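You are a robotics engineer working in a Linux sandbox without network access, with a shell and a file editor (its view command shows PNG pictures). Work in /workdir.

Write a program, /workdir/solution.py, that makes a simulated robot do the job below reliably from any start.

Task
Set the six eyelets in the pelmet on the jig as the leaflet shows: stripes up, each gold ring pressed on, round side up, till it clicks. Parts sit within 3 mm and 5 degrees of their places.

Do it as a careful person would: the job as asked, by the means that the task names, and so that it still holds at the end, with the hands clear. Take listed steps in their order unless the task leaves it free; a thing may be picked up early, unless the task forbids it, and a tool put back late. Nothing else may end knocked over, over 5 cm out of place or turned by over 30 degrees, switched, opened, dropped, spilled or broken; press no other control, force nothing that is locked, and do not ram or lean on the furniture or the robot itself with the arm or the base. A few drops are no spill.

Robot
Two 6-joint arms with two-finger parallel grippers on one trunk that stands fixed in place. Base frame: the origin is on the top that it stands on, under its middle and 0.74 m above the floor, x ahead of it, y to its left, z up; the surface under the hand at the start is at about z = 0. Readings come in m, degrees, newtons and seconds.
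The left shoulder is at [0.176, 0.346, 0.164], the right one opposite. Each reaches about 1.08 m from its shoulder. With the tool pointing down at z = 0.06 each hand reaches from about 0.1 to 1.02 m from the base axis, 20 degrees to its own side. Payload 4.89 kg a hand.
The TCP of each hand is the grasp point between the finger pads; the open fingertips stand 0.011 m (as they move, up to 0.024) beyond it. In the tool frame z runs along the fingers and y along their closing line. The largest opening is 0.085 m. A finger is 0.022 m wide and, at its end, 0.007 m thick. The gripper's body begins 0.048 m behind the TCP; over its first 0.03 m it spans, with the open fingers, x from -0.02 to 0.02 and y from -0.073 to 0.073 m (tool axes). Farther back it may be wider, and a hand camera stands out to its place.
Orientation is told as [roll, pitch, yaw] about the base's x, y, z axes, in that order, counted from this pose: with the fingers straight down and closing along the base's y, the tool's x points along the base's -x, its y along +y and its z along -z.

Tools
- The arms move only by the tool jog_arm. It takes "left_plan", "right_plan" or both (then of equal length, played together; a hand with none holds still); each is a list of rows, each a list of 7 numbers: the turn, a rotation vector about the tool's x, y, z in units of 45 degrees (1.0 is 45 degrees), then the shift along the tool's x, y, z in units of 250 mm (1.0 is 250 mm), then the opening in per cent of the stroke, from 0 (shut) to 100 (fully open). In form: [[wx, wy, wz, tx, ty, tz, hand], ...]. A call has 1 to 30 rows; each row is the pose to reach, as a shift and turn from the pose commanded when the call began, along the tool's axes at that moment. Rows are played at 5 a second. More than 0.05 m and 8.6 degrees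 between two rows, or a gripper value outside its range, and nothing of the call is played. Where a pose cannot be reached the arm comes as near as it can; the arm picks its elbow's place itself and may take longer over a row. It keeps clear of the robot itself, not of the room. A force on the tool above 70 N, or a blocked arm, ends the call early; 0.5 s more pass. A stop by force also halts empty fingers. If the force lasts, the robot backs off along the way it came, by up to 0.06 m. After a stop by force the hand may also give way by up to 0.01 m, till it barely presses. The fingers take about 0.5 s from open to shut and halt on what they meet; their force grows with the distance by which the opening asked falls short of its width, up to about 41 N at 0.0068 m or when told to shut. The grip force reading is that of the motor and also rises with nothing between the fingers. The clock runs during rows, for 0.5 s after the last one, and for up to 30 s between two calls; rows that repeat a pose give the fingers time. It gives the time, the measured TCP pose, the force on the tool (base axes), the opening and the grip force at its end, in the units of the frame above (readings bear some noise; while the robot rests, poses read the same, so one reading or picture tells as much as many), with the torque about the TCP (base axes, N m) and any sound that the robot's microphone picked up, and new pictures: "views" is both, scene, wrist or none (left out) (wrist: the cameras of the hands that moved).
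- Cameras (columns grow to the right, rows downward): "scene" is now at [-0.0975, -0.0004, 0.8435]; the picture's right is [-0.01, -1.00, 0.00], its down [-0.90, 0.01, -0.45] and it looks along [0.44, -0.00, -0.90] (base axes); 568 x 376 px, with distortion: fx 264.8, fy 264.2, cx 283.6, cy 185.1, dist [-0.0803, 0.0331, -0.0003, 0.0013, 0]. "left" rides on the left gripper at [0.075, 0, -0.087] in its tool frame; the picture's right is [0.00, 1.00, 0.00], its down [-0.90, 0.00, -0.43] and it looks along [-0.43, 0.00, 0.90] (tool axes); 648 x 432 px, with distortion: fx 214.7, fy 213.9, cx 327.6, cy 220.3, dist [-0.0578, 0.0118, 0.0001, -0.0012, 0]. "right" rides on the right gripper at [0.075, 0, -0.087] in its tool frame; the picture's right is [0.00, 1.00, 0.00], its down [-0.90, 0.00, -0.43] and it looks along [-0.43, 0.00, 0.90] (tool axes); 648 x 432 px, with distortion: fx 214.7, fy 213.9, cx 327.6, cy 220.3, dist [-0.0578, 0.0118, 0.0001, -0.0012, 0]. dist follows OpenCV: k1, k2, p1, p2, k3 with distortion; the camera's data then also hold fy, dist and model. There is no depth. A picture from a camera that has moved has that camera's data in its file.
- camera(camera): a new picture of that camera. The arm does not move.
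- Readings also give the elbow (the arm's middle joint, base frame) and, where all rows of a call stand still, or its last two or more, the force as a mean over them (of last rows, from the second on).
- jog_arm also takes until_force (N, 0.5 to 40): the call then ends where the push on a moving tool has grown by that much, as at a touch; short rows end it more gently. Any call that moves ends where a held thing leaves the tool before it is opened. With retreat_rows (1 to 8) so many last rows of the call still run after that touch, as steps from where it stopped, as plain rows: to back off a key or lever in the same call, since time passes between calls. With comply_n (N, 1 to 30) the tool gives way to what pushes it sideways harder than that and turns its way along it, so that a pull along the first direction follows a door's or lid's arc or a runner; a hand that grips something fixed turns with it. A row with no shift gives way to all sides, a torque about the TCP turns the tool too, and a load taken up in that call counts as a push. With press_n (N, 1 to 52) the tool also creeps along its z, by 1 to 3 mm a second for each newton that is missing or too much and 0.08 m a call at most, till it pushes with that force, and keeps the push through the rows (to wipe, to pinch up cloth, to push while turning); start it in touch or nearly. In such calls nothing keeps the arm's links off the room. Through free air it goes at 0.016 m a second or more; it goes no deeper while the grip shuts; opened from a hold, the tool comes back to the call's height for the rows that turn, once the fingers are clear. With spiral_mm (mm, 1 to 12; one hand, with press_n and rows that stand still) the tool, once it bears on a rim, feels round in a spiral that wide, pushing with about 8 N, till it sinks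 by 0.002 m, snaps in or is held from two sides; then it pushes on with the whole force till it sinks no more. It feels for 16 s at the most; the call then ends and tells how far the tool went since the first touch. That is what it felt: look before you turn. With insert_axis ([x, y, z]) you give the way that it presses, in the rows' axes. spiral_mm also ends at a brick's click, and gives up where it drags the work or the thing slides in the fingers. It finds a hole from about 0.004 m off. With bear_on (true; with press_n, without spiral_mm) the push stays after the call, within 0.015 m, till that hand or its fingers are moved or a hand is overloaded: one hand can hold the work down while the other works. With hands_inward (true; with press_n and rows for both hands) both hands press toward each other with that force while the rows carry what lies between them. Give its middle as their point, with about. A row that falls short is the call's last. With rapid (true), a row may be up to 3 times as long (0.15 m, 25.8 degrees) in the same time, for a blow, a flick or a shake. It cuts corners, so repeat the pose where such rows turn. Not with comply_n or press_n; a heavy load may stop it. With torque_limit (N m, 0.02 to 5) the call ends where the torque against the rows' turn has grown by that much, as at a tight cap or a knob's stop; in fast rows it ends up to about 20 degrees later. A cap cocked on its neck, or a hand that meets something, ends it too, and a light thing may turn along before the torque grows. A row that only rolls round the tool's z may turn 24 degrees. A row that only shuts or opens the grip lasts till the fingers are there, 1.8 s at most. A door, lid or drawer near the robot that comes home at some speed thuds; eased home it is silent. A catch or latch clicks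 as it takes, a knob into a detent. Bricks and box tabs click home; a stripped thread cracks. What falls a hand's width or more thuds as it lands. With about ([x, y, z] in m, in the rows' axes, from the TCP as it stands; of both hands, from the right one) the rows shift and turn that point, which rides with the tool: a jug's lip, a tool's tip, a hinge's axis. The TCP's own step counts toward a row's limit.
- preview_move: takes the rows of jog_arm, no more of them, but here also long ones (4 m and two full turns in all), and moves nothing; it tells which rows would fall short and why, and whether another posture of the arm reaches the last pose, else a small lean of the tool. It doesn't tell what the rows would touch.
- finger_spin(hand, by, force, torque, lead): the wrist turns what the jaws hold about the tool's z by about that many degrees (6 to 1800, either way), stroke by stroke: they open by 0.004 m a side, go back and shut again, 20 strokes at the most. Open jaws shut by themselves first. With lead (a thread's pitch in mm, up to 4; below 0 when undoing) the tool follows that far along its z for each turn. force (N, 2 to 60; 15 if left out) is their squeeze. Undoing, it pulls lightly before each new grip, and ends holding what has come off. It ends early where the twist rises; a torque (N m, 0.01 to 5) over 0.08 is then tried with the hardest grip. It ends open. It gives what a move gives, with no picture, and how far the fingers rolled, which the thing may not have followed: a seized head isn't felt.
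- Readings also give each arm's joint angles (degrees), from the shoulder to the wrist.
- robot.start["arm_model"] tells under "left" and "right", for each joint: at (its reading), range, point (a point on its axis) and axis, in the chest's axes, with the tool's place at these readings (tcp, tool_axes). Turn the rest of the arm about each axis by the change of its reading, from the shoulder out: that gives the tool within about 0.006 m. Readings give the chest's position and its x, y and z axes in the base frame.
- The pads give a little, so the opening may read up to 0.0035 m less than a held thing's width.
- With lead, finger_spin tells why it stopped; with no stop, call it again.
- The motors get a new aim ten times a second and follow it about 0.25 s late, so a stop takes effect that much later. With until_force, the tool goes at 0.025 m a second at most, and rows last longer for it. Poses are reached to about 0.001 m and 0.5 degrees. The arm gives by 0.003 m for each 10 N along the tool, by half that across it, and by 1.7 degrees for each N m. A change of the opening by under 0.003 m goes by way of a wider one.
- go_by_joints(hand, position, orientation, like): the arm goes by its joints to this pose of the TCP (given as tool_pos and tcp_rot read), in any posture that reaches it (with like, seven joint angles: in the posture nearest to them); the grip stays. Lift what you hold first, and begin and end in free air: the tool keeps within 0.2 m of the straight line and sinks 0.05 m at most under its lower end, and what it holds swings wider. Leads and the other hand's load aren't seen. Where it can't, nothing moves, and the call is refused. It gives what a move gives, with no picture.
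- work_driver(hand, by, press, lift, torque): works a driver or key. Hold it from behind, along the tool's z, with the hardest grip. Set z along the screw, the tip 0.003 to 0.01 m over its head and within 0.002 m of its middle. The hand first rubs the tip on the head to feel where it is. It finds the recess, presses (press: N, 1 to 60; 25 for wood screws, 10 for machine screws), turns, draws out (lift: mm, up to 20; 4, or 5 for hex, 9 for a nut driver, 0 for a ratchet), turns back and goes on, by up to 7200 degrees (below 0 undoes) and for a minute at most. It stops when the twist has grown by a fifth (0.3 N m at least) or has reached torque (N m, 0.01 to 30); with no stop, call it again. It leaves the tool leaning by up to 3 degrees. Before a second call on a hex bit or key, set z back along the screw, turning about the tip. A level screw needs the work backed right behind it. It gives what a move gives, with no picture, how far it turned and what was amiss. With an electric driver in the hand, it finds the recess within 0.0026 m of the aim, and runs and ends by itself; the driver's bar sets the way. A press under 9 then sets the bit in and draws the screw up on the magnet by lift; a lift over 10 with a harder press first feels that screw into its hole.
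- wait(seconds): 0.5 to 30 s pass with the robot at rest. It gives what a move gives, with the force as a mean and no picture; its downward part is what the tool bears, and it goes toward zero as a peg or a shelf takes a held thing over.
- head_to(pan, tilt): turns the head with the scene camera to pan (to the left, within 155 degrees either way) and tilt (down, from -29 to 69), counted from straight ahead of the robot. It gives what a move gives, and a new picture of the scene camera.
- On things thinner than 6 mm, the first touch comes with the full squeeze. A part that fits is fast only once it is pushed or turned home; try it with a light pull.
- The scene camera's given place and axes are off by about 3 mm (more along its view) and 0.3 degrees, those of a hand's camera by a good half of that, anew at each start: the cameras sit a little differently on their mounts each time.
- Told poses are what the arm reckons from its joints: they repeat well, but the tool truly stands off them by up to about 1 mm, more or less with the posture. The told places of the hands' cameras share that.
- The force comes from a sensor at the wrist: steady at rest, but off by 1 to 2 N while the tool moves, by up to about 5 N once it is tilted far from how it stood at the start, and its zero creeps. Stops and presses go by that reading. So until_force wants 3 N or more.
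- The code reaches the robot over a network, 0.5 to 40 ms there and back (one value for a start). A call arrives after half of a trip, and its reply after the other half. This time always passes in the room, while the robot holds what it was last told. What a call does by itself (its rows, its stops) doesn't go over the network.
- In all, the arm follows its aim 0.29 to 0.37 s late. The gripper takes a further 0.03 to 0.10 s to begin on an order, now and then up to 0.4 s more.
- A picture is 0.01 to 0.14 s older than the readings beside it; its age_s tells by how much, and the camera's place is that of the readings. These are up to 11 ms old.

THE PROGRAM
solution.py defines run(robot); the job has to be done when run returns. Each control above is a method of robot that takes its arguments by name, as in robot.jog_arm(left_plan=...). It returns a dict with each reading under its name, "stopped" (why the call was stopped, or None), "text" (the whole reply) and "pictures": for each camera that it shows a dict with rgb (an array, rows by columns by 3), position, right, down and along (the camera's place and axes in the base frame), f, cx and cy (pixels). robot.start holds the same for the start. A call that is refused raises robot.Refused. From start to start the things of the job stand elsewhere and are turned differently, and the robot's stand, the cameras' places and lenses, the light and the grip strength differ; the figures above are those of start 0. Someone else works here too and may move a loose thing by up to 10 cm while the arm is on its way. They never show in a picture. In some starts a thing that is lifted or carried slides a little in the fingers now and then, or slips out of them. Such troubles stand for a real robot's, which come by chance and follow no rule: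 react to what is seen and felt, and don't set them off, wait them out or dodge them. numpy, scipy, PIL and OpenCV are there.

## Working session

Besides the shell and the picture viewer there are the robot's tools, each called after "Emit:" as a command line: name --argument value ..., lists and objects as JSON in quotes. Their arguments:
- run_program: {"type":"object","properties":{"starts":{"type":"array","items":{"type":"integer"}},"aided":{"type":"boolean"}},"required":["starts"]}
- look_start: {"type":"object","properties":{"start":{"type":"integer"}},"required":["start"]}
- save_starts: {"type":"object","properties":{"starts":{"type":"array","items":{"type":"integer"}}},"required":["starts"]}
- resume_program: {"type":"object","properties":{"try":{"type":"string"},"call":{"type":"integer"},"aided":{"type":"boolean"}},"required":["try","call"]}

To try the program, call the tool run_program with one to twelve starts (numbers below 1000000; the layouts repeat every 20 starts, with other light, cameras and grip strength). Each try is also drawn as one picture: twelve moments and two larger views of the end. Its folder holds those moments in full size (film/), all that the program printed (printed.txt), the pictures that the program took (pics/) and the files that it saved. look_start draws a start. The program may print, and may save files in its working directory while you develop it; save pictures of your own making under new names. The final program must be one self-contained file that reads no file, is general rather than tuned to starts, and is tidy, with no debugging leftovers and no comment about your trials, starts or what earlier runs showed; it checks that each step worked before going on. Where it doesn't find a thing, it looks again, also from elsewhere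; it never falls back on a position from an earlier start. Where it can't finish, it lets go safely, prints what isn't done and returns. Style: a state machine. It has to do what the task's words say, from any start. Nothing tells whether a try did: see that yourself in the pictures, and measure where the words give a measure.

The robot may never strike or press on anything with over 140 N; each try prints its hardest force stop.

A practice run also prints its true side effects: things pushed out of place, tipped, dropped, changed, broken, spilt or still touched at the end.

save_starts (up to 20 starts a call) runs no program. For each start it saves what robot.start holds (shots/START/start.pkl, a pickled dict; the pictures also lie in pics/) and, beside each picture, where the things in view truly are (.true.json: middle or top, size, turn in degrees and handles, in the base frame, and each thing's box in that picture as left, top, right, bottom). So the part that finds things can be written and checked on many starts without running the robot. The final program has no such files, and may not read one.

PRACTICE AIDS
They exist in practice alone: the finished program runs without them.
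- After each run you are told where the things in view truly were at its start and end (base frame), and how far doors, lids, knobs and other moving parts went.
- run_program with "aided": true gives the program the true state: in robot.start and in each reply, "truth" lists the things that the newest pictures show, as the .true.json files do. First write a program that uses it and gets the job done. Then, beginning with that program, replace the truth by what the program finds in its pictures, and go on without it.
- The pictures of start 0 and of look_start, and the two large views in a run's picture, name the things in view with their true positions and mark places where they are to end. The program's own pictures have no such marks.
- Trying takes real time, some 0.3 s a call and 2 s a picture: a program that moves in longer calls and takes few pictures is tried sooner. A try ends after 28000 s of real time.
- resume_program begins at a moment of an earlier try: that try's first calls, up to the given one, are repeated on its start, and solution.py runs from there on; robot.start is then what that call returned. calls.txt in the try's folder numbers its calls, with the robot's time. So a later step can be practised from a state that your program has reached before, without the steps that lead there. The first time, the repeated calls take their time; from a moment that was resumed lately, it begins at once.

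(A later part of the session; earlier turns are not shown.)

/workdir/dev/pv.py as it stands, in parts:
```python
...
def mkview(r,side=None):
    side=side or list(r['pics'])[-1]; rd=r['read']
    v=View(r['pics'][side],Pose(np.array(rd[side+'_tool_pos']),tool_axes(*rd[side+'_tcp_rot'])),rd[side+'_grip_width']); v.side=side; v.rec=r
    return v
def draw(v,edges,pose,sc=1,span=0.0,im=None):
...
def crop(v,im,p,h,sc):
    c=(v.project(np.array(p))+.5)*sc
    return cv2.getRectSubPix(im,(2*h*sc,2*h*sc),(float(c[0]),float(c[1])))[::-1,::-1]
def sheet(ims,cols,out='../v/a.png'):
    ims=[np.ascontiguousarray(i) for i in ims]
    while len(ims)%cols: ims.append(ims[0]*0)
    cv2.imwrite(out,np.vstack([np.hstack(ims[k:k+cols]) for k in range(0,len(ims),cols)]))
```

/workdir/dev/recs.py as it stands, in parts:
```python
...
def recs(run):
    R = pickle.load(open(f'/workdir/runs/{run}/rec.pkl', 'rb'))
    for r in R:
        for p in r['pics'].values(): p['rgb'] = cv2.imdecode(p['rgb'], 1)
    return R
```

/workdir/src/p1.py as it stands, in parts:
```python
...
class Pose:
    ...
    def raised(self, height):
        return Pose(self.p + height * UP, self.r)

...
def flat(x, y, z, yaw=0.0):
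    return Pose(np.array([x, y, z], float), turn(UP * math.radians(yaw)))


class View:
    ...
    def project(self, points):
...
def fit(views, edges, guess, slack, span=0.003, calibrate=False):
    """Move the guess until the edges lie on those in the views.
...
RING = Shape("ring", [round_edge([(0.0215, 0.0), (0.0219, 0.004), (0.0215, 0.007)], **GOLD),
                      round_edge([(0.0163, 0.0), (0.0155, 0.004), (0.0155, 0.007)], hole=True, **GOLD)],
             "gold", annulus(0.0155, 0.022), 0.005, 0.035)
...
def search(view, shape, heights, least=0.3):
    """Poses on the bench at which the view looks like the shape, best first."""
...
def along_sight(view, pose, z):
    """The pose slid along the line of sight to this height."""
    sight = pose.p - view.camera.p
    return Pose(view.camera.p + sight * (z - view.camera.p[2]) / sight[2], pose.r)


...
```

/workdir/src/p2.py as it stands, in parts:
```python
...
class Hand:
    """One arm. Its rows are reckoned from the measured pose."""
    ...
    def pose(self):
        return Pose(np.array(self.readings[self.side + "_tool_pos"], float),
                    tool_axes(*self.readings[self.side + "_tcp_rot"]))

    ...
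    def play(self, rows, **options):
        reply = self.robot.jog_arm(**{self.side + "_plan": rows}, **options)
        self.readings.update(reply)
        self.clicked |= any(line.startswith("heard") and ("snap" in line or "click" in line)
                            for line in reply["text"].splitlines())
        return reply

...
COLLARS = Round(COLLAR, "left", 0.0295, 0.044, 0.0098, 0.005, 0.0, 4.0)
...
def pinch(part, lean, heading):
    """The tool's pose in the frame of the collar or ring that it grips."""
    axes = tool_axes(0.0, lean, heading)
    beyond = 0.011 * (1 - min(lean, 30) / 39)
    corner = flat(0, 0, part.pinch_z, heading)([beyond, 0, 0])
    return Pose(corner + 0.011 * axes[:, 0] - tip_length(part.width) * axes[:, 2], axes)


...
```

```bash
cd /workdir && cat src/harness.py src/build.sh src/x1.py dev/pv.py dev/recs.py dev/rv.py && sed -n 80,125p runs/014_start9/log.txt | cut -c1-260
```

```text
# ---- dev harness
import pickle, time
np.set_printoptions(suppress=True, precision=1, linewidth=200)
class Tap:
    def __init__(s, robot):
        s.r, s.start, s.Refused, s.rec, s.state, s.n, s.log = robot, robot.start, robot.Refused, [], '', 0, []
        s.last = dict(robot.start); s.seen = {}
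    def __getattr__(s, name):
        def call(**kw):
            r = getattr(s.r, name)(**kw); s.n += 1
            if name != 'preview_move': s.last.update(r)
            keys = ('t:', 'left_', 'right_', 'chest', 'head', 'pictures', 'left joints allow', 'right joints allow')
            ex = [l for l in r['text'].split('\n') if not l.startswith(keys) and 'as much as was asked' not in l and 'every row is in reach' not in l]
            h = s.job.hand
            s.log.append(f"{s.n} t{s.last['t']} {s.state} {name[:4]} { {k: v for k, v in kw.items() if 'plan' not in k} } {h.side[0]} {s.last[h.side+'_tool_pos']} {s.last[h.side+'_tcp_rot']} w{h.readings[h.side+'_grip_width'] if name=='preview_move' else r[h.side+'_grip_width']} F{s.last[h.side+'_contact_force']} {ex or ''}")
            if r.get('pictures') and name != 'preview_move':
                pics = {k: {**v, 'rgb': cv2.imencode('.png', v['rgb'])[1]} for k, v in r['pictures'].items()}
                s.rec.append(dict(n=s.n, tag=s.state, t=r['t'], truth=r.get('truth'), pics=pics, mount=(h.mount.p, h.mount.r), jig={k: (v.p, v.r) for k, v in s.job.jig.items()}, read={k: v for k, v in s.last.items() if k.startswith(('left_', 'right_'))}))
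                s.log[-1] += f' PIC{len(s.rec)-1}'
            return r
        return call
def run(robot):
    tap = Tap(robot); job = Job(tap); tap.job = job
    for st in State:
        nm = st.name.lower()
        if nm == 'end': continue
        def wrap(f=getattr(job, nm), nm=nm):
            tap.state = nm + ':' + job.describe(job.step).replace(' ', '')
            try: return f()
            except Setback as e: tap.log.append('SETBACK ' + str(e)); print('call', tap.n, end=' '); raise
        setattr(job, nm, wrap)
    feel = Hand.feel
    def feel2(self, *p, **k):
        r = feel(self, *p, **k)
        if job.held is not None and job.goal is not None:
            tap.log.append(f"   FEEL {tap.state} {((self.pose @ job.held).p - job.goal.raised(job.part.seat_z).p) * 1e3} held {job.held.p * 1e3} click {self.clicked}")
        return r
    Hand.feel = feel2
    if 'fault' in globals(): fault(job, tap)
    try: job.run()
    finally:
        Hand.feel = feel
        print('END t', tap.last['t'], 'calls', tap.n, 'finished', job.finished, {k: v for k, v in job.tries.items() if v > 1 or k[1] == 'press'})
        pickle.dump(tap.rec, open('rec.pkl', 'wb')); open('log.txt', 'w').write('\n'.join(tap.log))
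#!/bin/bash
cd /workdir/src
if [ "$1" = final ]; then cat p1.py p2.py | grep -v "fit.last" > ../solution.py; else cat p1.py p2.py harness.py $2 > ../solution.py; fi
python -c "import ast;ast.parse(open('/workdir/solution.py').read())"
def run(robot):
    np.set_printoptions(suppress=True, precision=1, linewidth=200)
    rd = dict(robot.start); rd['arm_model']={'left':{'point':[[.06,.42,0]]}}; rd['chest position']=[0,0,0]
    h = Hand(robot, 'left', rd); h.opening = 0
    p0 = h.pose.p; c = np.zeros(3); out = []
    def mv(*ds, **k):
        nonlocal c
        h.play(h.rows([Pose(h.pose.p + np.array(d) * 1e-3, h.pose.r) for d in ds], k.pop('step', .04)), **k); c = c + ds[-1]
        out.append(f"{ds} cmd {c} meas-cmd {(h.pose.p - p0) * 1e3 - c} {rd['left_tcp_rot']}")
    for ax in (0, 1):
        for s in [1] * 5 + [-1] * 7 + [1] * 2: mv(tuple(np.eye(3)[ax].__mul__(.3 * s).tolist()))
    for d in ((5,0,0),(-5,0,0),(0,5,0),(0,-5,0),(0,0,5),(0,0,5)): mv(d, (0,0,0))
    for d in ((.3,0),(.3,0),(-.3,0),(-.3,0),(0,.3),(0,.3),(0,-.3),(0,-.3)): mv((*d,6), (*d,3), (*d,0))
    for k in range(3): mv((0,0,0))
    print('\n'.join(out))
import sys; sys.path.insert(0,'/workdir/src')
from p1 import *
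from recs import recs
np.set_printoptions(suppress=True,precision=2,linewidth=200)
def mkview(r,side=None):
    side=side or list(r['pics'])[-1]; rd=r['read']
    v=View(r['pics'][side],Pose(np.array(rd[side+'_tool_pos']),tool_axes(*rd[side+'_tcp_rot'])),rd[side+'_grip_width']); v.side=side; v.rec=r
    return v
def draw(v,edges,pose,sc=1,span=0.0,im=None):
    if im is None:
        im=v.rgb[...,::-1].copy(); im[v.maps['clear']<.5]+=(60,0,0)
        im=cv2.resize(np.clip(im,0,255).astype(np.uint8),None,fx=sc,fy=sc,interpolation=cv2.INTER_CUBIC)
    for e in edges:
        pts,ac,off,sure,px=trace(v,e,pose,span)
        if not len(pts): continue
        for a,b,s in zip(v.project(pts),v.project(pts+ac*off[:,None]),sure):
            cv2.circle(im,tuple(np.round((a+.5)*sc-.5).astype(int)),max(0,sc//4),(255,255,0),-1)
            if sc>2: cv2.circle(im,tuple(np.round((b+.5)*sc-.5).astype(int)),max(0,sc//4),(0,255,0) if s>.25 else (0,0,255),-1)
    return im
def crop(v,im,p,h,sc):
    c=(v.project(np.array(p))+.5)*sc
    return cv2.getRectSubPix(im,(2*h*sc,2*h*sc),(float(c[0]),float(c[1])))[::-1,::-1]
def sheet(ims,cols,out='../v/a.png'):
    ims=[np.ascontiguousarray(i) for i in ims]
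    while len(ims)%cols: ims.append(ims[0]*0)
    cv2.imwrite(out,np.vstack([np.hstack(ims[k:k+cols]) for k in range(0,len(ims),cols)]))
import pickle, cv2, numpy as np
def recs(run):
    R = pickle.load(open(f'/workdir/runs/{run}/rec.pkl', 'rb'))
    for r in R:
        for p in r['pics'].values(): p['rgb'] = cv2.imdecode(p['rgb'], 1)
    return R
import sys
from recs import *
# rv.py out cols run:i ...
out,cols=sys.argv[1],int(sys.argv[2]); cache={}
ims=[]
for a in sys.argv[3:]:
    run,i=a.split(':')
    if run not in cache: cache[run]=recs(run)
    r=cache[run][int(i)]
    p=list(r['pics'].values())[-1]; im=np.ascontiguousarray(p['rgb'][::-1,::-1,::-1]); cv2.putText(im,a+' '+r['tag'],(4,425),0,0.5,(0,255,255),1); ims.append(im)
while len(ims)%cols: ims.append(ims[0]*0)
cv2.imwrite(out,np.vstack([np.hstack(ims[k:k+cols]) for k in range(0,len(ims),cols)]))
76 t133.8 pick_part:collar5 jog_ {'until_force': 5.0} l [0.274, 0.4544, 0.042] [0.0, 29.9, 9.1] w0.0439 F[0.7, -1.3, -0.7] 
77 t135.0 pick_part:collar5 jog_ {} l [0.2742, 0.4545, 0.0422] [-0.1, 30.0, 9.0] w0.0293 F[0.1, -1.6, 2.9] 
78 t138.2 set_part:collar5 jog_ {'views': 'wrist'} l [0.2746, 0.1116, 0.0837] [0.1, 30.0, -29.8] w0.0293 F[-0.3, -0.9, -0.4]  PIC33
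79 t139.0 set_part:collar5 jog_ {} l [0.2764, 0.111, 0.0685] [0.2, 30.0, -29.8] w0.0293 F[-0.7, -1.0, 0.1] 
80 t139.8 set_part:collar5 jog_ {} l [0.2755, 0.1117, 0.0674] [0.2, 30.0, -29.8] w0.0293 F[-0.3, -1.0, -0.4] 
81 t140.6 set_part:collar5 jog_ {} l [0.2754, 0.1113, 0.0641] [0.2, 30.0, -29.8] w0.0293 F[-0.2, -1.3, 0.1] 
82 t142.2 set_part:collar5 jog_ {'until_force': 4.0} l [0.2756, 0.1113, 0.0573] [0.2, 30.0, -29.8] w0.0293 F[-0.1, -1.2, 0.3] 
   FEEL set_part:collar5 [-0.1 -0.2 -0.1] held [-13.9   0.1  34.9] click False
83 t143.4 set_part:collar5 jog_ {} l [0.2756, 0.1113, 0.0573] [0.2, 30.0, -29.8] w0.0439 F[-0.1, -1.0, -0.3] 
84 t144.2 set_part:collar5 jog_ {} l [0.2752, 0.1114, 0.0826] [0.2, 29.9, -29.8] w0.0439 F[-0.3, -1.0, -0.6] 
85 t145.4 check_pocket:collar5 jog_ {'views': 'wrist'} l [0.2758, 0.1123, 0.0817] [-0.4, 29.9, -30.6] w0.06 F[-0.4, -1.1, -0.6]  PIC34
86 t146.8 check_pocket:collar6 jog_ {'views': 'wrist'} l [0.2752, 0.1822, 0.0823] [0.2, 30.0, -29.8] w0.06 F[-0.5, -1.0, -0.8]  PIC35
87 t148.9 find_part:collar6 jog_ {'views': 'wrist'} l [0.3399, 0.3397, 0.1105] [0.0, 30.2, 0.2] w0.06 F[0.0, -1.9, -1.0]  PIC36
88 t148.9 pick_part:collar6 prev {} l [0.3399, 0.3397, 0.1105] [0.0, 30.2, 0.2] w0.06 F[0.0, -1.9, -1.0] 
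89 t151.5 pick_part:collar6 jog_ {'views': 'wrist'} l [0.2705, 0.0997, 0.0778] [0.0, 30.1, -39.9] w0.0521 F[-0.3, -0.6, -0.5]  PIC37
SETBACK it is no longer where it was seen
90 t152.3 recover:collar6 jog_ {} l [0.2709, 0.1, 0.1102] [-0.1, 30.0, -39.9] w0.0521 F[-0.8, -0.8, -1.0] 
91 t153.9 check_pocket:collar6 jog_ {'views': 'wrist'} l [0.2754, 0.1814, 0.0816] [0.0, 29.8, -30.1] w0.0605 F[-0.1, -1.2, -0.1]  PIC38
92 t156.0 find_part:collar6 jog_ {'views': 'wrist'} l [0.3409, 0.3404, 0.111] [0.1, 30.3, 0.0] w0.0605 F[0.3, -1.9, -0.9]  PIC39
93 t156.0 pick_part:collar6 prev {} l [0.3409, 0.3404, 0.111] [0.1, 30.3, 0.0] w0.0605 F[0.3, -1.9, -0.9] 
94 t158.2 pick_part:collar6 jog_ {'views': 'wrist'} l [0.2012, 0.4534, 0.0774] [0.3, 29.6, 13.6] w0.0523 F[0.8, -1.9, -0.9]  PIC40
95 t160.8 pick_part:collar6 jog_ {'until_force': 5.0} l [0.1974, 0.4534, 0.0365] [-6.1, 22.7, 10.8] w0.0439 F[0.7, -0.9, -0.5] 
96 t162.1 pick_part:collar6 jog_ {} l [0.1973, 0.4534, 0.0364] [-6.1, 22.7, 10.8] w0.0367 F[0.4, -1.1, -0.6] 
SETBACK the fingers did not close on it
97 t162.8 recover:collar6 jog_ {'until_force': 4.0} l [0.1973, 0.4534, 0.0364] [-6.1, 22.7, 10.8] w0.0367 F[0.4, -1.2, -0.5] 
   FEEL recover:collar6 [-73.1 265.6 -20.3] held [-14.1   0.   33.8] click False
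98 t164.1 recover:collar6 jog_ {} l [0.1974, 0.4534, 0.0364] [-6.0, 22.7, 10.8] w0.0439 F[0.4, -1.0, -0.6] 
99 t164.9 recover:collar6 jog_ {} l [0.1975, 0.4537, 0.0528] [-6.0, 22.7, 10.8] w0.0439 F[0.8, -0.8, -0.9] ["left hand out of reach, approached as far as the arm can: row 1 (row 1: the arm would meet the robot's body; short by 0.02 m and 0.0 degrees)"]
SETBACK the left hand fell short
100 t165.7 recover:collar6 jog_ {} l [0.1975, 0.4538, 0.0529] [-6.1, 22.7, 10.8] w0.0439 F[0.5, -0.8, -1.1] ["left hand out of reach, approached as far as the arm can: row 1 (row 1: the arm would meet the robot's body; short by 0.029 m and 0.0 degrees)"]
SETBACK the left hand fell short
101 t166.5 recover:collar6 jog_ {} l [0.1975, 0.4538, 0.0529] [-6.0, 22.7, 10.8] w0.0439 F[0.6, -0.9, -0.8] ["left hand out of reach, approached as far as the arm can: row 1 (row 1: the arm would meet the robot's body; short by 0.029 m and 0.0 degrees)"]
SETBACK the left hand fell short
102 t167.3 recover:collar6 jog_ {} l [0.1976, 0.4538, 0.0529] [-6.0, 22.7, 10.8] w0.0439 F[0.6, -1.3, -1.3] ["left hand out of reach, approached as far as the arm can: row 1 (row 1: the arm would meet the robot's body; short by 0.029 m and 0.0 degrees)"]
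SETBACK the left hand fell short
103 t168.1 recover:collar6 jog_ {} l [0.1975, 0.4538, 0.0529] [-6.0, 22.7, 10.8] w0.0439 F[0.6, -1.1, -1.0] ["left hand out of reach, approached as far as the arm can: row 1 (row 1: the arm would meet the robot's body; short by 0.029 m and 0.0 degrees)"]
SETBACK the left hand fell short
104 t168.9 recover:collar6 jog_ {} l [0.1975, 0.4538, 0.0529] [-6.0, 22.7, 10.8] w0.0439 F[0.7, -0.8, -1.0] ["left hand out of reach, approached as far as the arm can: row 1 (row 1: the arm would meet the robot's body; short by 0.029 m and 0.0 degrees)"]
SETBACK the left hand fell short
105 t169.7 recover:collar6 jog_ {} l [0.1976, 0.4538, 0.0529] [-6.0, 22.7, 10.8] w0.0439 F[0.6, -1.0, -1.2] ["left hand out of reach, approached as far as the arm can: row 1 (row 1: the arm would meet the robot's body; short by 0.029 m and 0.0 degrees)"]
SETBACK the left hand fell short
106 t170.5 recover:collar6 jog_ {} l [0.1975, 0.4538, 0.0529] [-6.1, 22.7, 10.8] w0.0439 F[0.6, -0.9, -1.3] ["left hand out of reach, approached as far as the arm can: row 1 (row 1: the arm would meet the robot's body; short by 0.029 m and 0.0 degrees)"]
SETBACK the left hand fell short
107 t171.3 recover:collar6 jog_ {} l [0.1976, 0.4538, 0.0529] [-6.0, 22.7, 10.8] w0.0439 F[0.7, -0.8, -1.2] ["left hand out of reach, approached as far as the arm can: row 1 (row 1: the arm would meet the robot's body; short by 0.029 m and 0.0 degrees)"]
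SETBACK the left hand fell short
108 t172.1 recover:collar6 jog_ {} l [0.1975, 0.4538, 0.0529] [-6.1, 22.7, 10.8] w0.0439 F[0.7, -1.0, -1.1] ["left hand out of reach, approached as far as the arm can: row 1 (row 1: the arm would meet the robot's body; short by 0.029 m and 0.0 degrees)"]
```

```bash
cd /workdir && grep -n -B4 -A2 SETBACK runs/014_start{1,8,10}/log.txt | cut -c1-260; ls runs/014_start9
```

```text
runs/014_start1/log.txt-93-88 t154.1 check_pocket:collar6 jog_ {'views': 'wrist'} l [0.2737, 0.1817, 0.0818] [-0.1, 30.2, -30.0] w0.0604 F[0.6, 0.1, 0.2]  PIC36
runs/014_start1/log.txt-94-89 t156.3 find_part:collar6 jog_ {'views': 'wrist'} l [0.3398, 0.3405, 0.1101] [0.1, 29.9, 0.0] w0.0604 F[0.4, 0.3, 0.2]  PIC37
runs/014_start1/log.txt-95-90 t156.3 pick_part:collar6 prev {} l [0.3398, 0.3405, 0.1101] [0.1, 29.9, 0.0] w0.0604 F[0.4, 0.3, 0.2] 
runs/014_start1/log.txt-96-91 t158.9 pick_part:collar6 jog_ {'views': 'wrist'} l [0.2701, 0.0966, 0.0788] [-0.1, 30.1, -40.2] w0.0524 F[0.4, 0.9, 0.8]  PIC38
runs/014_start1/log.txt:97:SETBACK it is no longer where it was seen
runs/014_start1/log.txt-98-92 t159.9 recover:collar6 jog_ {} l [0.2698, 0.0967, 0.1099] [-0.2, 30.0, -40.1] w0.0524 F[-0.5, 1.0, 1.5] 
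runs/014_start1/log.txt-99-93 t161.6 check_pocket:collar6 jog_ {'views': 'wrist'} l [0.2741, 0.1822, 0.0815] [0.1, 30.2, -29.8] w0.0604 F[0.4, 0.3, 1.1]  PIC39
runs/014_start1/log.txt-100-94 t163.7 find_part:collar6 jog_ {'views': 'wrist'} l [0.34, 0.3399, 0.1093] [0.2, 30.0, 0.2] w0.0604 F[1.0, 1.4, 0.3]  PIC40
runs/014_start1/log.txt-101-95 t163.7 pick_part:collar6 prev {} l [0.34, 0.3399, 0.1093] [0.2, 30.0, 0.2] w0.0604 F[1.0, 1.4, 0.3] 
runs/014_start1/log.txt-102-96 t166.3 pick_part:collar6 jog_ {'views': 'wrist'} l [0.2722, 0.0948, 0.0795] [-3.7, 37.4, -42.5] w0.0524 F[0.7, 0.9, 0.4]  PIC41
runs/014_start1/log.txt:103:SETBACK it is no longer where it was seen
runs/014_start1/log.txt-104-97 t167.3 recover:collar6 jog_ {} l [0.2726, 0.0948, 0.1093] [-3.7, 37.3, -42.5] w0.0524 F[0.3, 0.7, 0.4] 
runs/014_start1/log.txt-105-98 t169.0 check_pocket:collar6 jog_ {'views': 'wrist'} l [0.2744, 0.1831, 0.0819] [0.1, 30.3, -30.1] w0.0604 F[0.2, 0.6, 0.6]  PIC42
--
runs/014_start8/log.txt-76-72 t132.9 check_pocket:collar5 jog_ {'views': 'wrist'} l [0.2749, 0.1134, 0.0812] [0.0, 30.4, -29.9] w0.0605 F[-0.4, 0.0, -0.2]  PIC30
runs/014_start8/log.txt-77-73 t135.3 find_part:collar5 jog_ {'views': 'wrist'} l [0.34, 0.3407, 0.1092] [0.0, 29.9, -0.1] w0.0605 F[-0.6, -0.9, 0.4]  PIC31
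runs/014_start8/log.txt-78-74 t135.3 pick_part:collar5 prev {} l [0.34, 0.3407, 0.1092] [0.0, 29.9, -0.1] w0.0605 F[-0.6, -0.9, 0.4] 
runs/014_start8/log.txt-79-75 t138.4 pick_part:collar5 jog_ {'views': 'wrist'} l [0.2737, 0.0207, 0.0792] [-4.4, 37.8, -42.9] w0.0524 F[-0.4, 1.4, 0.5]  PIC32
runs/014_start8/log.txt:80:SETBACK it is no longer where it was seen
runs/014_start8/log.txt-81-76 t139.3 recover:collar5 jog_ {} l [0.2737, 0.0206, 0.1097] [-4.4, 37.7, -42.8] w0.0524 F[-0.4, 0.7, 0.3] 
runs/014_start8/log.txt-82-77 t141.0 check_pocket:collar5 jog_ {'views': 'wrist'} l [0.2744, 0.113, 0.082] [0.3, 29.9, -29.9] w0.0605 F[-0.7, -0.4, 0.7]  PIC33
--
runs/014_start8/log.txt-97-91 t161.9 check_pocket:collar6 jog_ {'views': 'wrist'} l [0.2746, 0.1833, 0.0813] [-0.4, 29.8, -30.4] w0.0598 F[-0.4, 0.1, 0.8]  PIC38
runs/014_start8/log.txt-98-92 t164.0 find_part:collar6 jog_ {'views': 'wrist'} l [0.3404, 0.3396, 0.1105] [0.1, 29.9, 0.0] w0.0598 F[-1.0, -0.7, 0.1]  PIC39
runs/014_start8/log.txt-99-93 t164.0 pick_part:collar6 prev {} l [0.3404, 0.3396, 0.1105] [0.1, 29.9, 0.0] w0.0598 F[-1.0, -0.7, 0.1] 
runs/014_start8/log.txt-100-94 t166.7 pick_part:collar6 jog_ {'views': 'wrist'} l [0.2701, 0.0963, 0.0776] [0.0, 30.2, -40.1] w0.052 F[-0.3, 0.8, 0.0]  PIC40
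runs/014_start8/log.txt:101:SETBACK it is no longer where it was seen
runs/014_start8/log.txt-102-95 t167.7 recover:collar6 jog_ {} l [0.2699, 0.0966, 0.1103] [0.0, 30.1, -40.1] w0.052 F[-0.5, 0.1, -0.3] 
runs/014_start8/log.txt-103-96 t169.4 check_pocket:collar6 jog_ {'views': 'wrist'} l [0.2743, 0.1829, 0.0817] [-0.3, 30.3, -30.1] w0.0598 F[-0.7, 0.6, 0.3]  PIC41
--
runs/014_start10/log.txt-230-217 t353.7 find_part:ring1 jog_ {'views': 'wrist'} r [0.33, 0.0004, 0.1403] [0.0, 30.0, 0.0] w0.0609 F[-0.7, 0.0, 0.3]  PIC82
runs/014_start10/log.txt-231-218 t357.2 find_part:ring1 jog_ {'views': 'wrist'} r [0.4601, -0.4006, 0.1592] [0.1, 20.2, -0.2] w0.0609 F[0.1, 0.0, 0.3]  PIC83
runs/014_start10/log.txt-232-219 t357.2 pick_part:ring1 prev {} r [0.4601, -0.4006, 0.1592] [0.1, 20.2, -0.2] w0.0609 F[0.1, 0.0, 0.3] 
runs/014_start10/log.txt-233-220 t360.4 pick_part:ring1 jog_ {'views': 'wrist'} r [0.2704, -0.0851, 0.0801] [-0.2, 29.9, 40.2] w0.0648 F[-0.2, 0.5, 0.3]  PIC84
runs/014_start10/log.txt:234:SETBACK it is no longer where it was seen
runs/014_start10/log.txt-235-221 t361.4 recover:ring1 jog_ {} r [0.2705, -0.0847, 0.1105] [-0.2, 29.8, 40.2] w0.0648 F[-0.3, 0.1, -0.3] 
runs/014_start10/log.txt-236-222 t363.0 check_barrel:ring1 jog_ {'views': 'wrist'} r [0.273, -0.1631, 0.0851] [-0.1, 30.2, 29.8] w0.0609 F[0.4, 1.0, 0.1]  PIC85
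calls.txt
film
film.png
log.txt
pics
printed.txt
rec.pkl
solution.py
```

```bash
cd /workdir && sed -n 86,100p runs/014_start9/calls.txt | cut -c1-300; sed -n 222,250p runs/014_start10/log.txt | cut -c1-200; cat runs/014_start9/printed.txt | head -8; python dev/rv.py v/a.png 2 014_start9:39 014_start9:40 014_start10:81 014_start10:83
```

```text
86 146.8 s jog_arm
87 148.9 s jog_arm
88 149.1 s preview_move
89 151.5 s jog_arm
90 152.3 s jog_arm
91 153.9 s jog_arm
92 156.0 s jog_arm
93 156.2 s preview_move
94 158.2 s jog_arm
95 160.8 s jog_arm
96 162.1 s jog_arm
97 162.8 s jog_arm
98 164.1 s jog_arm
99 164.9 s jog_arm
100 165.7 s jog_arm
210 t342.1 set_part:ring2 jog_ {} r [0.275, -0.0923, 0.0666] [-0.1, 29.8, 29.9] w0.044 F[-0.9, 0.7, 0.6] 
211 t343.7 set_part:ring2 jog_ {'until_force': 8.0} r [0.2751, -0.092, 0.0597] [-0.2, 29.9, 29.8] w0.044 F[0.6, -0.1, 1.6] ['heard: snap']
   FEEL set_part:ring2 [0.3 0.3 0.5] held [-9.1 -0.2 24.8] click True
212 t345.0 set_part:ring2 jog_ {} r [0.2751, -0.092, 0.0597] [-0.1, 29.9, 29.8] w0.0568 F[0.2, -0.6, 0.3] 
213 t345.8 set_part:ring2 jog_ {} r [0.275, -0.0923, 0.0848] [-0.1, 29.8, 29.9] w0.0568 F[-0.3, 0.3, 0.0] 
214 t347.1 check_barrel:ring2 jog_ {'views': 'wrist'} r [0.2749, -0.0932, 0.0856] [0.3, 30.1, 30.1] w0.0609 F[0.3, 0.7, 0.3]  PIC79
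215 t348.6 check_barrel:ring1 jog_ {'views': 'wrist'} r [0.2735, -0.164, 0.085] [-0.1, 30.0, 29.7] w0.0609 F[-0.1, -0.2, 0.3]  PIC80
216 t350.8 find_part:ring1 jog_ {'views': 'wrist'} r [0.3403, -0.3393, 0.1102] [-0.1, 29.9, 0.2] w0.0609 F[0.2, 0.2, -0.3]  PIC81
217 t353.7 find_part:ring1 jog_ {'views': 'wrist'} r [0.33, 0.0004, 0.1403] [0.0, 30.0, 0.0] w0.0609 F[-0.7, 0.0, 0.3]  PIC82
218 t357.2 find_part:ring1 jog_ {'views': 'wrist'} r [0.4601, -0.4006, 0.1592] [0.1, 20.2, -0.2] w0.0609 F[0.1, 0.0, 0.3]  PIC83
219 t357.2 pick_part:ring1 prev {} r [0.4601, -0.4006, 0.1592] [0.1, 20.2, -0.2] w0.0609 F[0.1, 0.0, 0.3] 
220 t360.4 pick_part:ring1 jog_ {'views': 'wrist'} r [0.2704, -0.0851, 0.0801] [-0.2, 29.9, 40.2] w0.0648 F[-0.2, 0.5, 0.3]  PIC84
SETBACK it is no longer where it was seen
221 t361.4 recover:ring1 jog_ {} r [0.2705, -0.0847, 0.1105] [-0.2, 29.8, 40.2] w0.0648 F[-0.3, 0.1, -0.3] 
222 t363.0 check_barrel:ring1 jog_ {'views': 'wrist'} r [0.273, -0.1631, 0.0851] [-0.1, 30.2, 29.8] w0.0609 F[0.4, 1.0, 0.1]  PIC85
223 t365.2 find_part:ring1 jog_ {'views': 'wrist'} r [0.3407, -0.3403, 0.1099] [0.2, 30.1, 0.2] w0.0609 F[-0.3, 0.7, -0.1]  PIC86
224 t368.2 find_part:ring1 jog_ {'views': 'wrist'} r [0.33, -0.0002, 0.1392] [0.2, 30.0, 0.2] w0.0609 F[0.3, 0.5, 0.0]  PIC87
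225 t371.6 find_part:ring1 jog_ {'views': 'wrist'} r [0.4594, -0.3999, 0.1612] [-0.1, 19.7, -0.2] w0.0609 F[-0.7, -0.3, 0.5]  PIC88
226 t371.6 pick_part:ring1 prev {} r [0.4594, -0.3999, 0.1612] [-0.1, 19.7, -0.2] w0.0609 F[-0.7, -0.3, 0.5] 
227 t374.2 pick_part:ring1 jog_ {'views': 'wrist'} r [0.2063, -0.4283, 0.0777] [-0.2, 30.3, -3.3] w0.0648 F[0.5, 0.2, -0.2]  PIC89
228 t377.2 pick_part:ring1 jog_ {'until_force': 5.0} r [0.2084, -0.4295, 0.0318] [0.2, 29.9, -3.1] w0.0568 F[0.7, 0.1, 0.3] 
229 t378.4 pick_part:ring1 jog_ {} r [0.2084, -0.4295, 0.0318] [0.2, 29.8, -3.1] w0.0435 F[1.0, 0.3, 0.2] 
230 t381.3 set_part:ring1 jog_ {'views': 'wrist'} r [0.2754, -0.1622, 0.0739] [0.1, 30.0, 29.9] w0.0435 F[0.0, -0.2, -0.5]  PIC90
231 t382.2 set_part:ring1 jog_ {} r [0.2753, -0.1623, 0.0729] [0.1, 30.1, 29.9] w0.0435 F[-0.4, 0.1, 1.2] 
232 t383.1 set_part:ring1 jog_ {} r [0.275, -0.1633, 0.0699] [0.1, 30.1, 29.9] w0.0435 F[-0.2, 0.6, 0.7] 
233 t383.9 set_part:ring1 jog_ {} r [0.2754, -0.1625, 0.068] [0.1, 30.1, 29.9] w0.0435 F[0.0, 0.1, 0.2] 
234 t385.6 set_part:ring1 jog_ {'until_force': 8.0} r [0.2752, -0.1625, 0.0602] [0.1, 30.1, 29.9] w0.0435 F[0.4, 0.5, 1.4] ['heard: snap']
   FEEL set_part:ring1 [ 0.2 -0.1  0. ] held [-9.7 -0.2 25.5] click True
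235 t386.9 set_part:ring1 jog_ {} r [0.2752, -0.1625, 0.0602] [0.1, 30.1, 29.9] w0.0564 F[-0.3, 0.7, 0.9] 
call 89 collar 6: it is no longer where it was seen
call 96 collar 6: the fingers did not close on it
call 99 collar 6: the left hand fell short
call 100 collar 6: the left hand fell short
call 101 collar 6: the left hand fell short
call 102 collar 6: the left hand fell short
call 103 collar 6: the left hand fell short
call 104 collar 6: the left hand fell short
```

View /workdir/v/a.png

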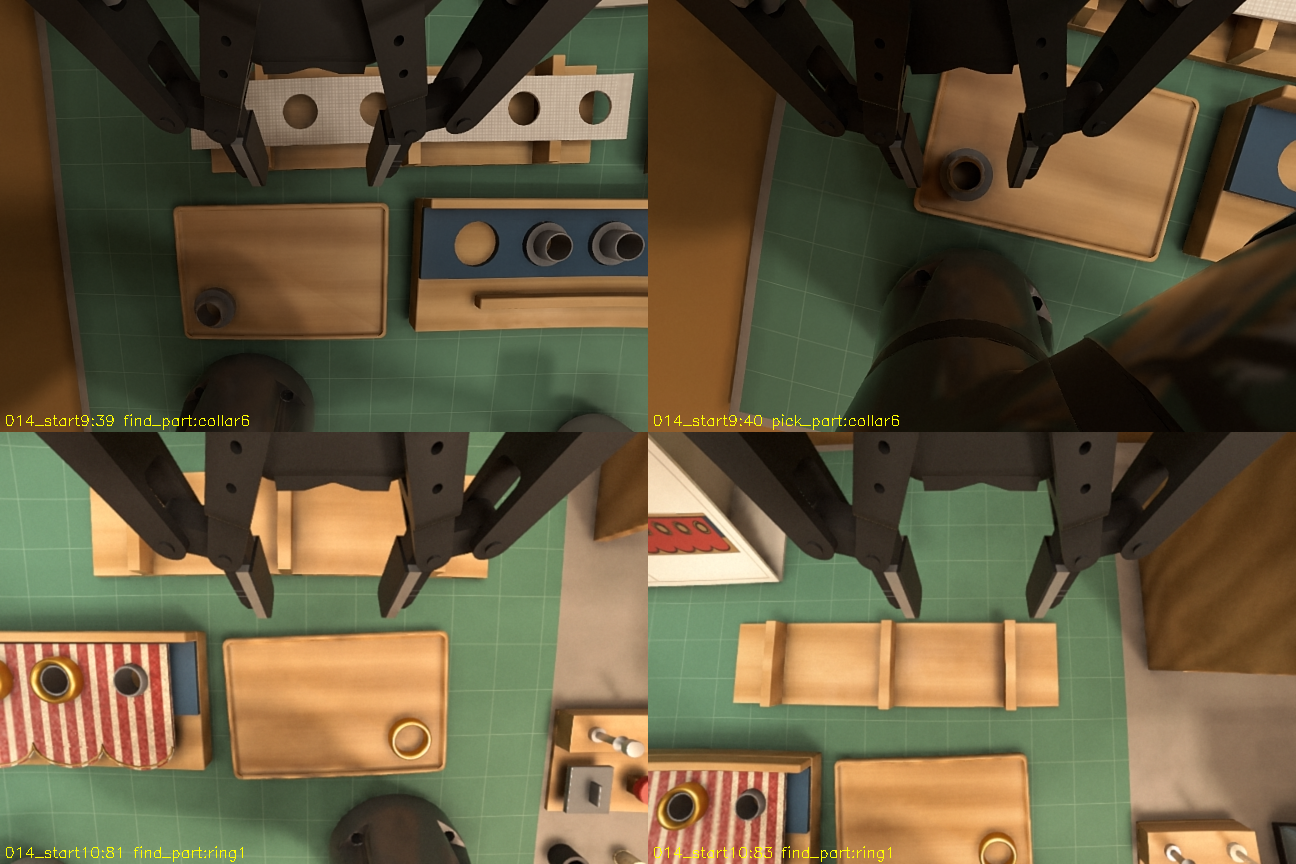

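```bash
cd /workdir/dev && python - <<'E'
import re
s=open('pv.py').read()
s=s.replace("rd[side+'_grip_width']); v.side","rd[side+'_grip_width'],Pose(*r['mount']) if 'mount' in r else flat(0,0,0)); v.side")
open('pv.py','w').write(s)
E
cat > t1.py <<'E'
from pv import *
R=recs('014_start10')
print(R[81]['truth'])
v=mkview(R[81])
print([g.p for g in search(v,RING,(0.003,0.027),least=0.2)])
for g in search(v,RING,(0.003,0.027),least=0.2):
    for z in (0.004,0.021,0.034):
        m=fit([v],RING.edges,along_sight(v,g,z),(0.01,0.01,0.005,.1,.1,.01),0.005); print(z,m.pose.p*1e3,m.support,m.seen)
ims=[np.clip(v.rgb[::-1,::-1,::-1],0,255).astype(np.uint8)]+[cv2.cvtColor((np.clip(v.maps[k][::-1,::-1],0,1)*255).astype(np.uint8),cv2.COLOR_GRAY2BGR) for k in ('gold','wood','yellowness')]
sheet([cv2.resize(i[200:380,0:480],None,fx=1.5,fy=1.5) for i in ims],2)
E
python t1.py
```

```text
[{'name': 'buckram strip', 'centre': [0.271, 0.011, 0.029], 'size': [0.416, 0.06, 0.002], 'yaw': -90.0, 'tilt': 0, 'foot_top_z': [0.028, 0.03]}, {'name': 'striped pelmet', 'centre': [0.243, 0.011, 0.031], 'size': [0.42, 0.121, 0.003], 'yaw': -90.0, 'tilt': 0, 'foot_top_z': [0.03, 0.033]}, {'name': 'eyelet collar', 'centre': [0.27, 0.186, 0.029], 'size': [0.044, 0.044, 0.018], 'yaw': -136.0, 'tilt': 0, 'foot_top_z': [0.02, 0.038]}, {'name': 'eyelet collar', 'centre': [0.27, 0.046, 0.029], 'size': [0.044, 0.044, 0.018], 'yaw': -118.0, 'tilt': 0, 'foot_top_z': [0.02, 0.038]}, {'name': 'eyelet collar', 'centre': [0.271, -0.094, 0.029], 'size': [0.044, 0.044, 0.018], 'yaw': -93.0, 'tilt': 0, 'foot_top_z': [0.02, 0.038]}, {'name': 'eyelet collar', 'centre': [0.27, 0.116, 0.029], 'size': [0.044, 0.044, 0.018], 'yaw': -135.0, 'tilt': 0, 'foot_top_z': [0.02, 0.038]}, {'name': 'eyelet collar', 'centre': [0.27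, -0.024, 0.029], 'size': [0.044, 0.044, 0.018], 'yaw': -119.0, 'tilt': 0, 'foot_top_z': [0.02, 0.038]}, {'name': 'eyelet collar', 'centre': [0.271, -0.164, 0.029], 'size': [0.044, 0.044, 0.018], 'yaw': -101.0, 'tilt': 0, 'foot_top_z': [0.02, 0.038]}, {'name': 'eyelet ring', 'centre': [0.27, 0.116, 0.037], 'size': [0.044, 0.044, 0.008], 'yaw': -98.0, 'tilt': 0, 'foot_top_z': [0.033, 0.042]}, {'name': 'eyelet ring', 'centre': [0.27, -0.024, 0.037], 'size': [0.044, 0.044, 0.008], 'yaw': -82.0, 'tilt': 0, 'foot_top_z': [0.033, 0.042]}, {'name': 'eyelet ring', 'centre': [0.204, -0.428, 0.009], 'size': [0.044, 0.044, 0.008], 'yaw': -88.0, 'tilt': 0, 'foot_top_z': [0.005, 0.013]}, {'name': 'eyelet ring', 'centre': [0.27, 0.186, 0.037], 'size': [0.044, 0.044, 0.008], 'yaw': -92.0, 'tilt': 0, 'foot_top_z': [0.033, 0.042]}, {'name': 'eyelet ring', 'centre': [0.27, 0.046, 0.037], 'size': [0.044, 0.044, 0.008], 'yaw': -75.0, 'tilt': 0, 'foot_top_z': [0.033, 0.042]}, {'name': 'eyelet ring', 'centre': [0.271, -0.094, 0.037], 'size': [0.044, 0.044, 0.008], 'yaw': -56.0, 'tilt': 0, 'foot_top_z': [0.033, 0.042]}, {'name': 'pelmet rest', 'centre': [0.421, -0.303, 0.012], 'size': [0.4, 0.1, 0.024], 'yaw': -90.0, 'tilt': 0, 'foot_top_z': [0.0, 0.024]}, {'name': 'front ring tray', 'centre': [0.237, -0.354, 0.005], 'size': [0.225, 0.15, 0.009], 'yaw': -88.0, 'tilt': 0, 'foot_top_z': [0.0, 0.009]}]
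[array([ 0.27, -0.09,  0.03]), array([ 0.2 , -0.43,  0.  ]), array([ 0.26, -0.05,  0.  ]), array([ 0.43, -0.6 ,  0.03]), array([ 0.44, -0.64,  0.  ]), array([ 0.47, -0.64,  0.  ]), array([ 0.45, -0.6 ,  0.03]), array([0.26, 0.02, 0.  ]), array([ 0.21, -0.59,  0.  ]), array([ 0.27, -0.01,  0.  ]), array([ 0.21, -0.61,  0.  ]), array([ 0.22, -0.55,  0.03]), array([ 0.21, -0.2 ,  0.  ]), array([ 0.2 , -0.23,  0.  ])]
0.004 [264.68 -64.76   8.75] 0.5 1.0
0.021 [270.41 -89.73  29.9 ] 0.6458333333333334 1.0
0.034 [270.95 -92.34  32.01] 0.71875 1.0
0.004 [ 207.52 -424.53    4.59] 0.3229166666666667 1.0
0.021 [ 210.93 -421.19   11.51] 0.3125 1.0
0.034 [ 225.51 -411.21   41.05] 0.3958333333333333 1.0
0.004 [264.67 -64.67   8.67] 0.5 1.0
0.021 [270.39 -89.64  29.83] 0.6458333333333334 1.0
0.034 [270.95 -92.32  31.99] 0.7083333333333334 1.0
0.004 [ 434.54 -639.22    2.23] 0.32954545454545453 0.9166666666666666
0.021 [ 426.98 -611.21   22.11] 0.32142857142857145 0.875
0.034 [ 420.51 -594.06   34.96] 0.37037037037037035 0.84375
0.004 [ 433.22 -637.13    3.85] 0.28735632183908044 0.90625
0.021 [ 425.81 -615.41   18.11] 0.27586206896551724 0.90625
0.034 [ 417.47 -592.05   33.01] 0.27586206896551724 0.90625
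0.004 [ 473.14 -634.73    1.66] 0.3488372093023256 0.8958333333333334
0.021 [ 458.65 -611.59   21.83] 0.379746835443038 0.8229166666666666
0.034 [ 451.5  -597.31   31.51] 0.34177215189873417 0.8229166666666666
0.004 [ 470.25 -633.55    2.28] 0.367816091954023 0.90625
0.021 [ 455.81 -608.98   19.96] 0.32941176470588235 0.8854166666666666
0.034 [ 446.24 -590.76   36.05] 0.3037974683544304 0.8229166666666666
0.004 [263.69  17.12   6.82] 1.0 0.17708333333333334
0.021 [268.42  -8.61  23.36] 1.0 0.15625
0.034 [281.25 -35.22  33.45] 0.1 0.3125
0.004 [ 207.35 -582.72    3.78] 0.14583333333333334 1.0
0.021 [ 216.2 -561.1   20.2] 0.17708333333333334 1.0
0.034 [ 222.02 -545.68   32.34] 0.15625 1.0
0.004 [271.5  -14.86   4.17] 0.13253012048192772 0.8645833333333334
0.021 [274.54 -41.25  22.06] 0.12345679012345678 0.84375
0.034 [279.41 -59.34  34.  ] 0.11392405063291139 0.8229166666666666
0.004 [ 206.62 -615.72    5.92] 0.15625 1.0
0.021 [ 214.18 -593.81   23.16] 0.14583333333333334 1.0
0.034 [ 223.13 -576.3    36.15] 0.125 1.0
0.004 [ 211.79 -582.57    4.22] 0.10416666666666667 1.0
0.021 [ 220.71 -561.54   20.35] 0.15625 1.0
0.034 [ 223.53 -544.15   33.5 ] 0.14583333333333334 1.0
0.004 [ 210.86 -199.83    4.31] 0.11458333333333333 1.0
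0.021 [ 220.4  -209.78   20.79] 0.09375 1.0
0.034 [ 228.42 -218.21   35.13] 0.09375 1.0
0.004 [ 199.98 -234.53    4.  ] 0.14583333333333334 1.0
0.021 [ 210.2  -243.75   20.72] 0.14583333333333334 1.0
0.034 [ 218.14 -250.88   33.85] 0.10416666666666667 1.0
```

View /workdir/v/a.png

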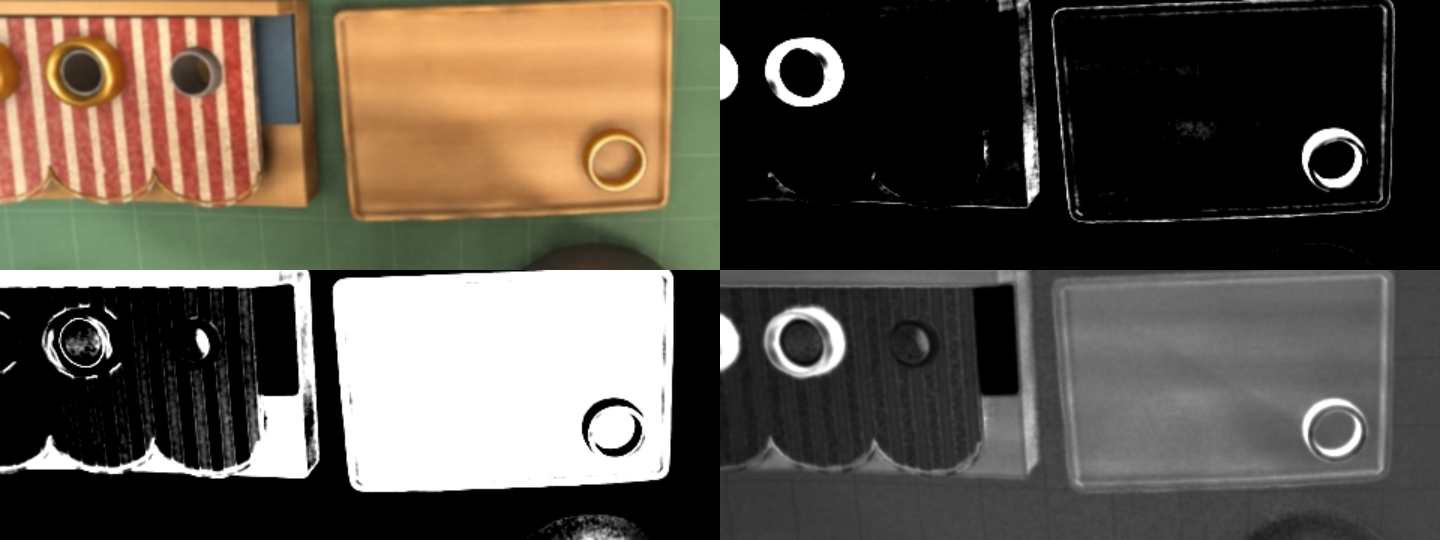

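```bash
cd /workdir/dev && cat > t2.py <<'E'
from pv import *
R=recs('014_start10')
ims=[]
for i in (81,83,86,88,89):
    v=mkview(R[i]); P=flat(0.204,-0.428,0.005)
    im=draw(v,RING.edges,P,sc=6,span=0.001); ims.append(cv2.resize(crop(v,im,P.p+[0,0,.004],30 if i<89 else 45,6),(300,300)))
    if i==81:
        c=v.project(P.p+[0,0,.004]).round().astype(int); print(v.rgb[c[1],c[0]-25:c[0]+25].round().astype(int).tolist())
sheet(ims,5)
E
python t2.py
```

```text
[[227, 169, 113], [226, 169, 112], [215, 159, 99], [203, 151, 86], [236, 196, 130], [245, 221, 157], [205, 172, 110], [148, 102, 42], [128, 72, 11], [133, 71, 12], [133, 73, 17], [130, 75, 28], [136, 87, 47], [144, 100, 63], [150, 106, 69], [158, 112, 73], [170, 122, 80], [185, 135, 89], [198, 146, 96], [208, 153, 100], [215, 159, 105], [218, 161, 107], [222, 163, 107], [224, 165, 109], [224, 165, 109], [223, 165, 109], [224, 165, 110], [224, 164, 110], [222, 163, 109], [220, 161, 107], [219, 161, 107], [219, 161, 107], [217, 160, 106], [215, 158, 105], [214, 156, 104], [212, 156, 104], [209, 154, 103], [206, 152, 99], [199, 148, 94], [205, 160, 105], [239, 203, 148], [241, 209, 152], [187, 145, 84], [148, 92, 27], [145, 81, 15], [150, 83, 21], [161, 98, 42], [180, 123, 72], [191, 137, 86], [199, 145, 93]]
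```

View /workdir/v/a.png

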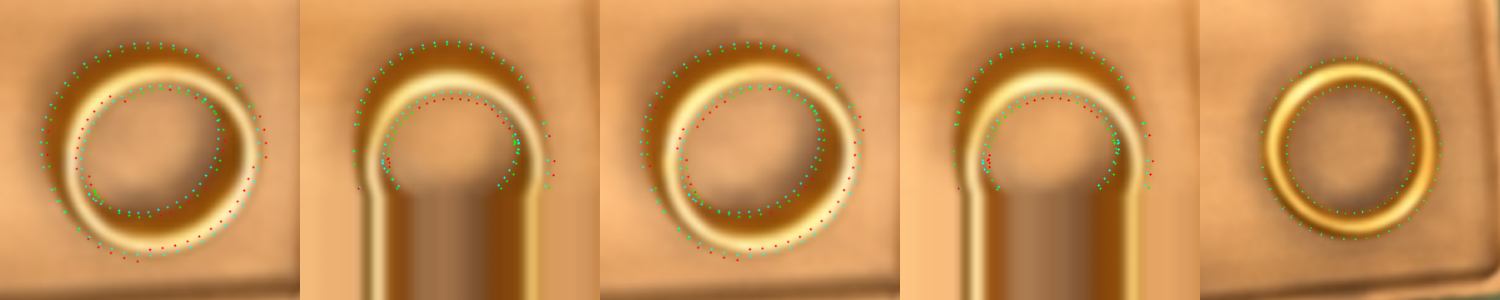

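```bash
cd /workdir/src && cat > x2.py <<'E'
def run(robot):
    rd = dict(robot.start); rd['arm_model']={'left':{'point':[[.06,.42,0]]}}; rd['chest position']=[0,0,0]
    h = Hand(robot, 'left', rd); h.opening = 0.052
    found = flat(0.196,0.448,0.005)
    def prev(*poses, fine=False):
        rows = h.rows(poses) if fine else h.rows(poses, 4.0, 360.0)
        return robot.preview_move(left_plan=rows)['text']
    for lean, heading in ((30,12),(40,12),(50,12),(60,12),(40,-15),(40,40),(30,-15),(30,40)):
        tool = found @ pinch(COLLARS, lean, heading)
        print(lean, heading, 'COARSE', prev(tool.raised(0.037), tool)[:400].replace('\n',' | '))
        print(lean, heading, 'FINE', prev(tool.raised(0.037), tool.raised(0.02), tool, tool.raised(0.06), fine=True)[:400].replace('\n',' | '))
    tool = found @ pinch(COLLARS, 30, 12)
    for p in (tool.raised(0.037), tool.raised(0.02), tool.raised(0.01), tool):
        r = h.play(h.rows([p])); print([l for l in r['text'].split('\n') if not l.startswith(('right','chest','head'))])
E
cat p1.py p2.py x2.py > ../solution.py
```

```text
(no output)
```

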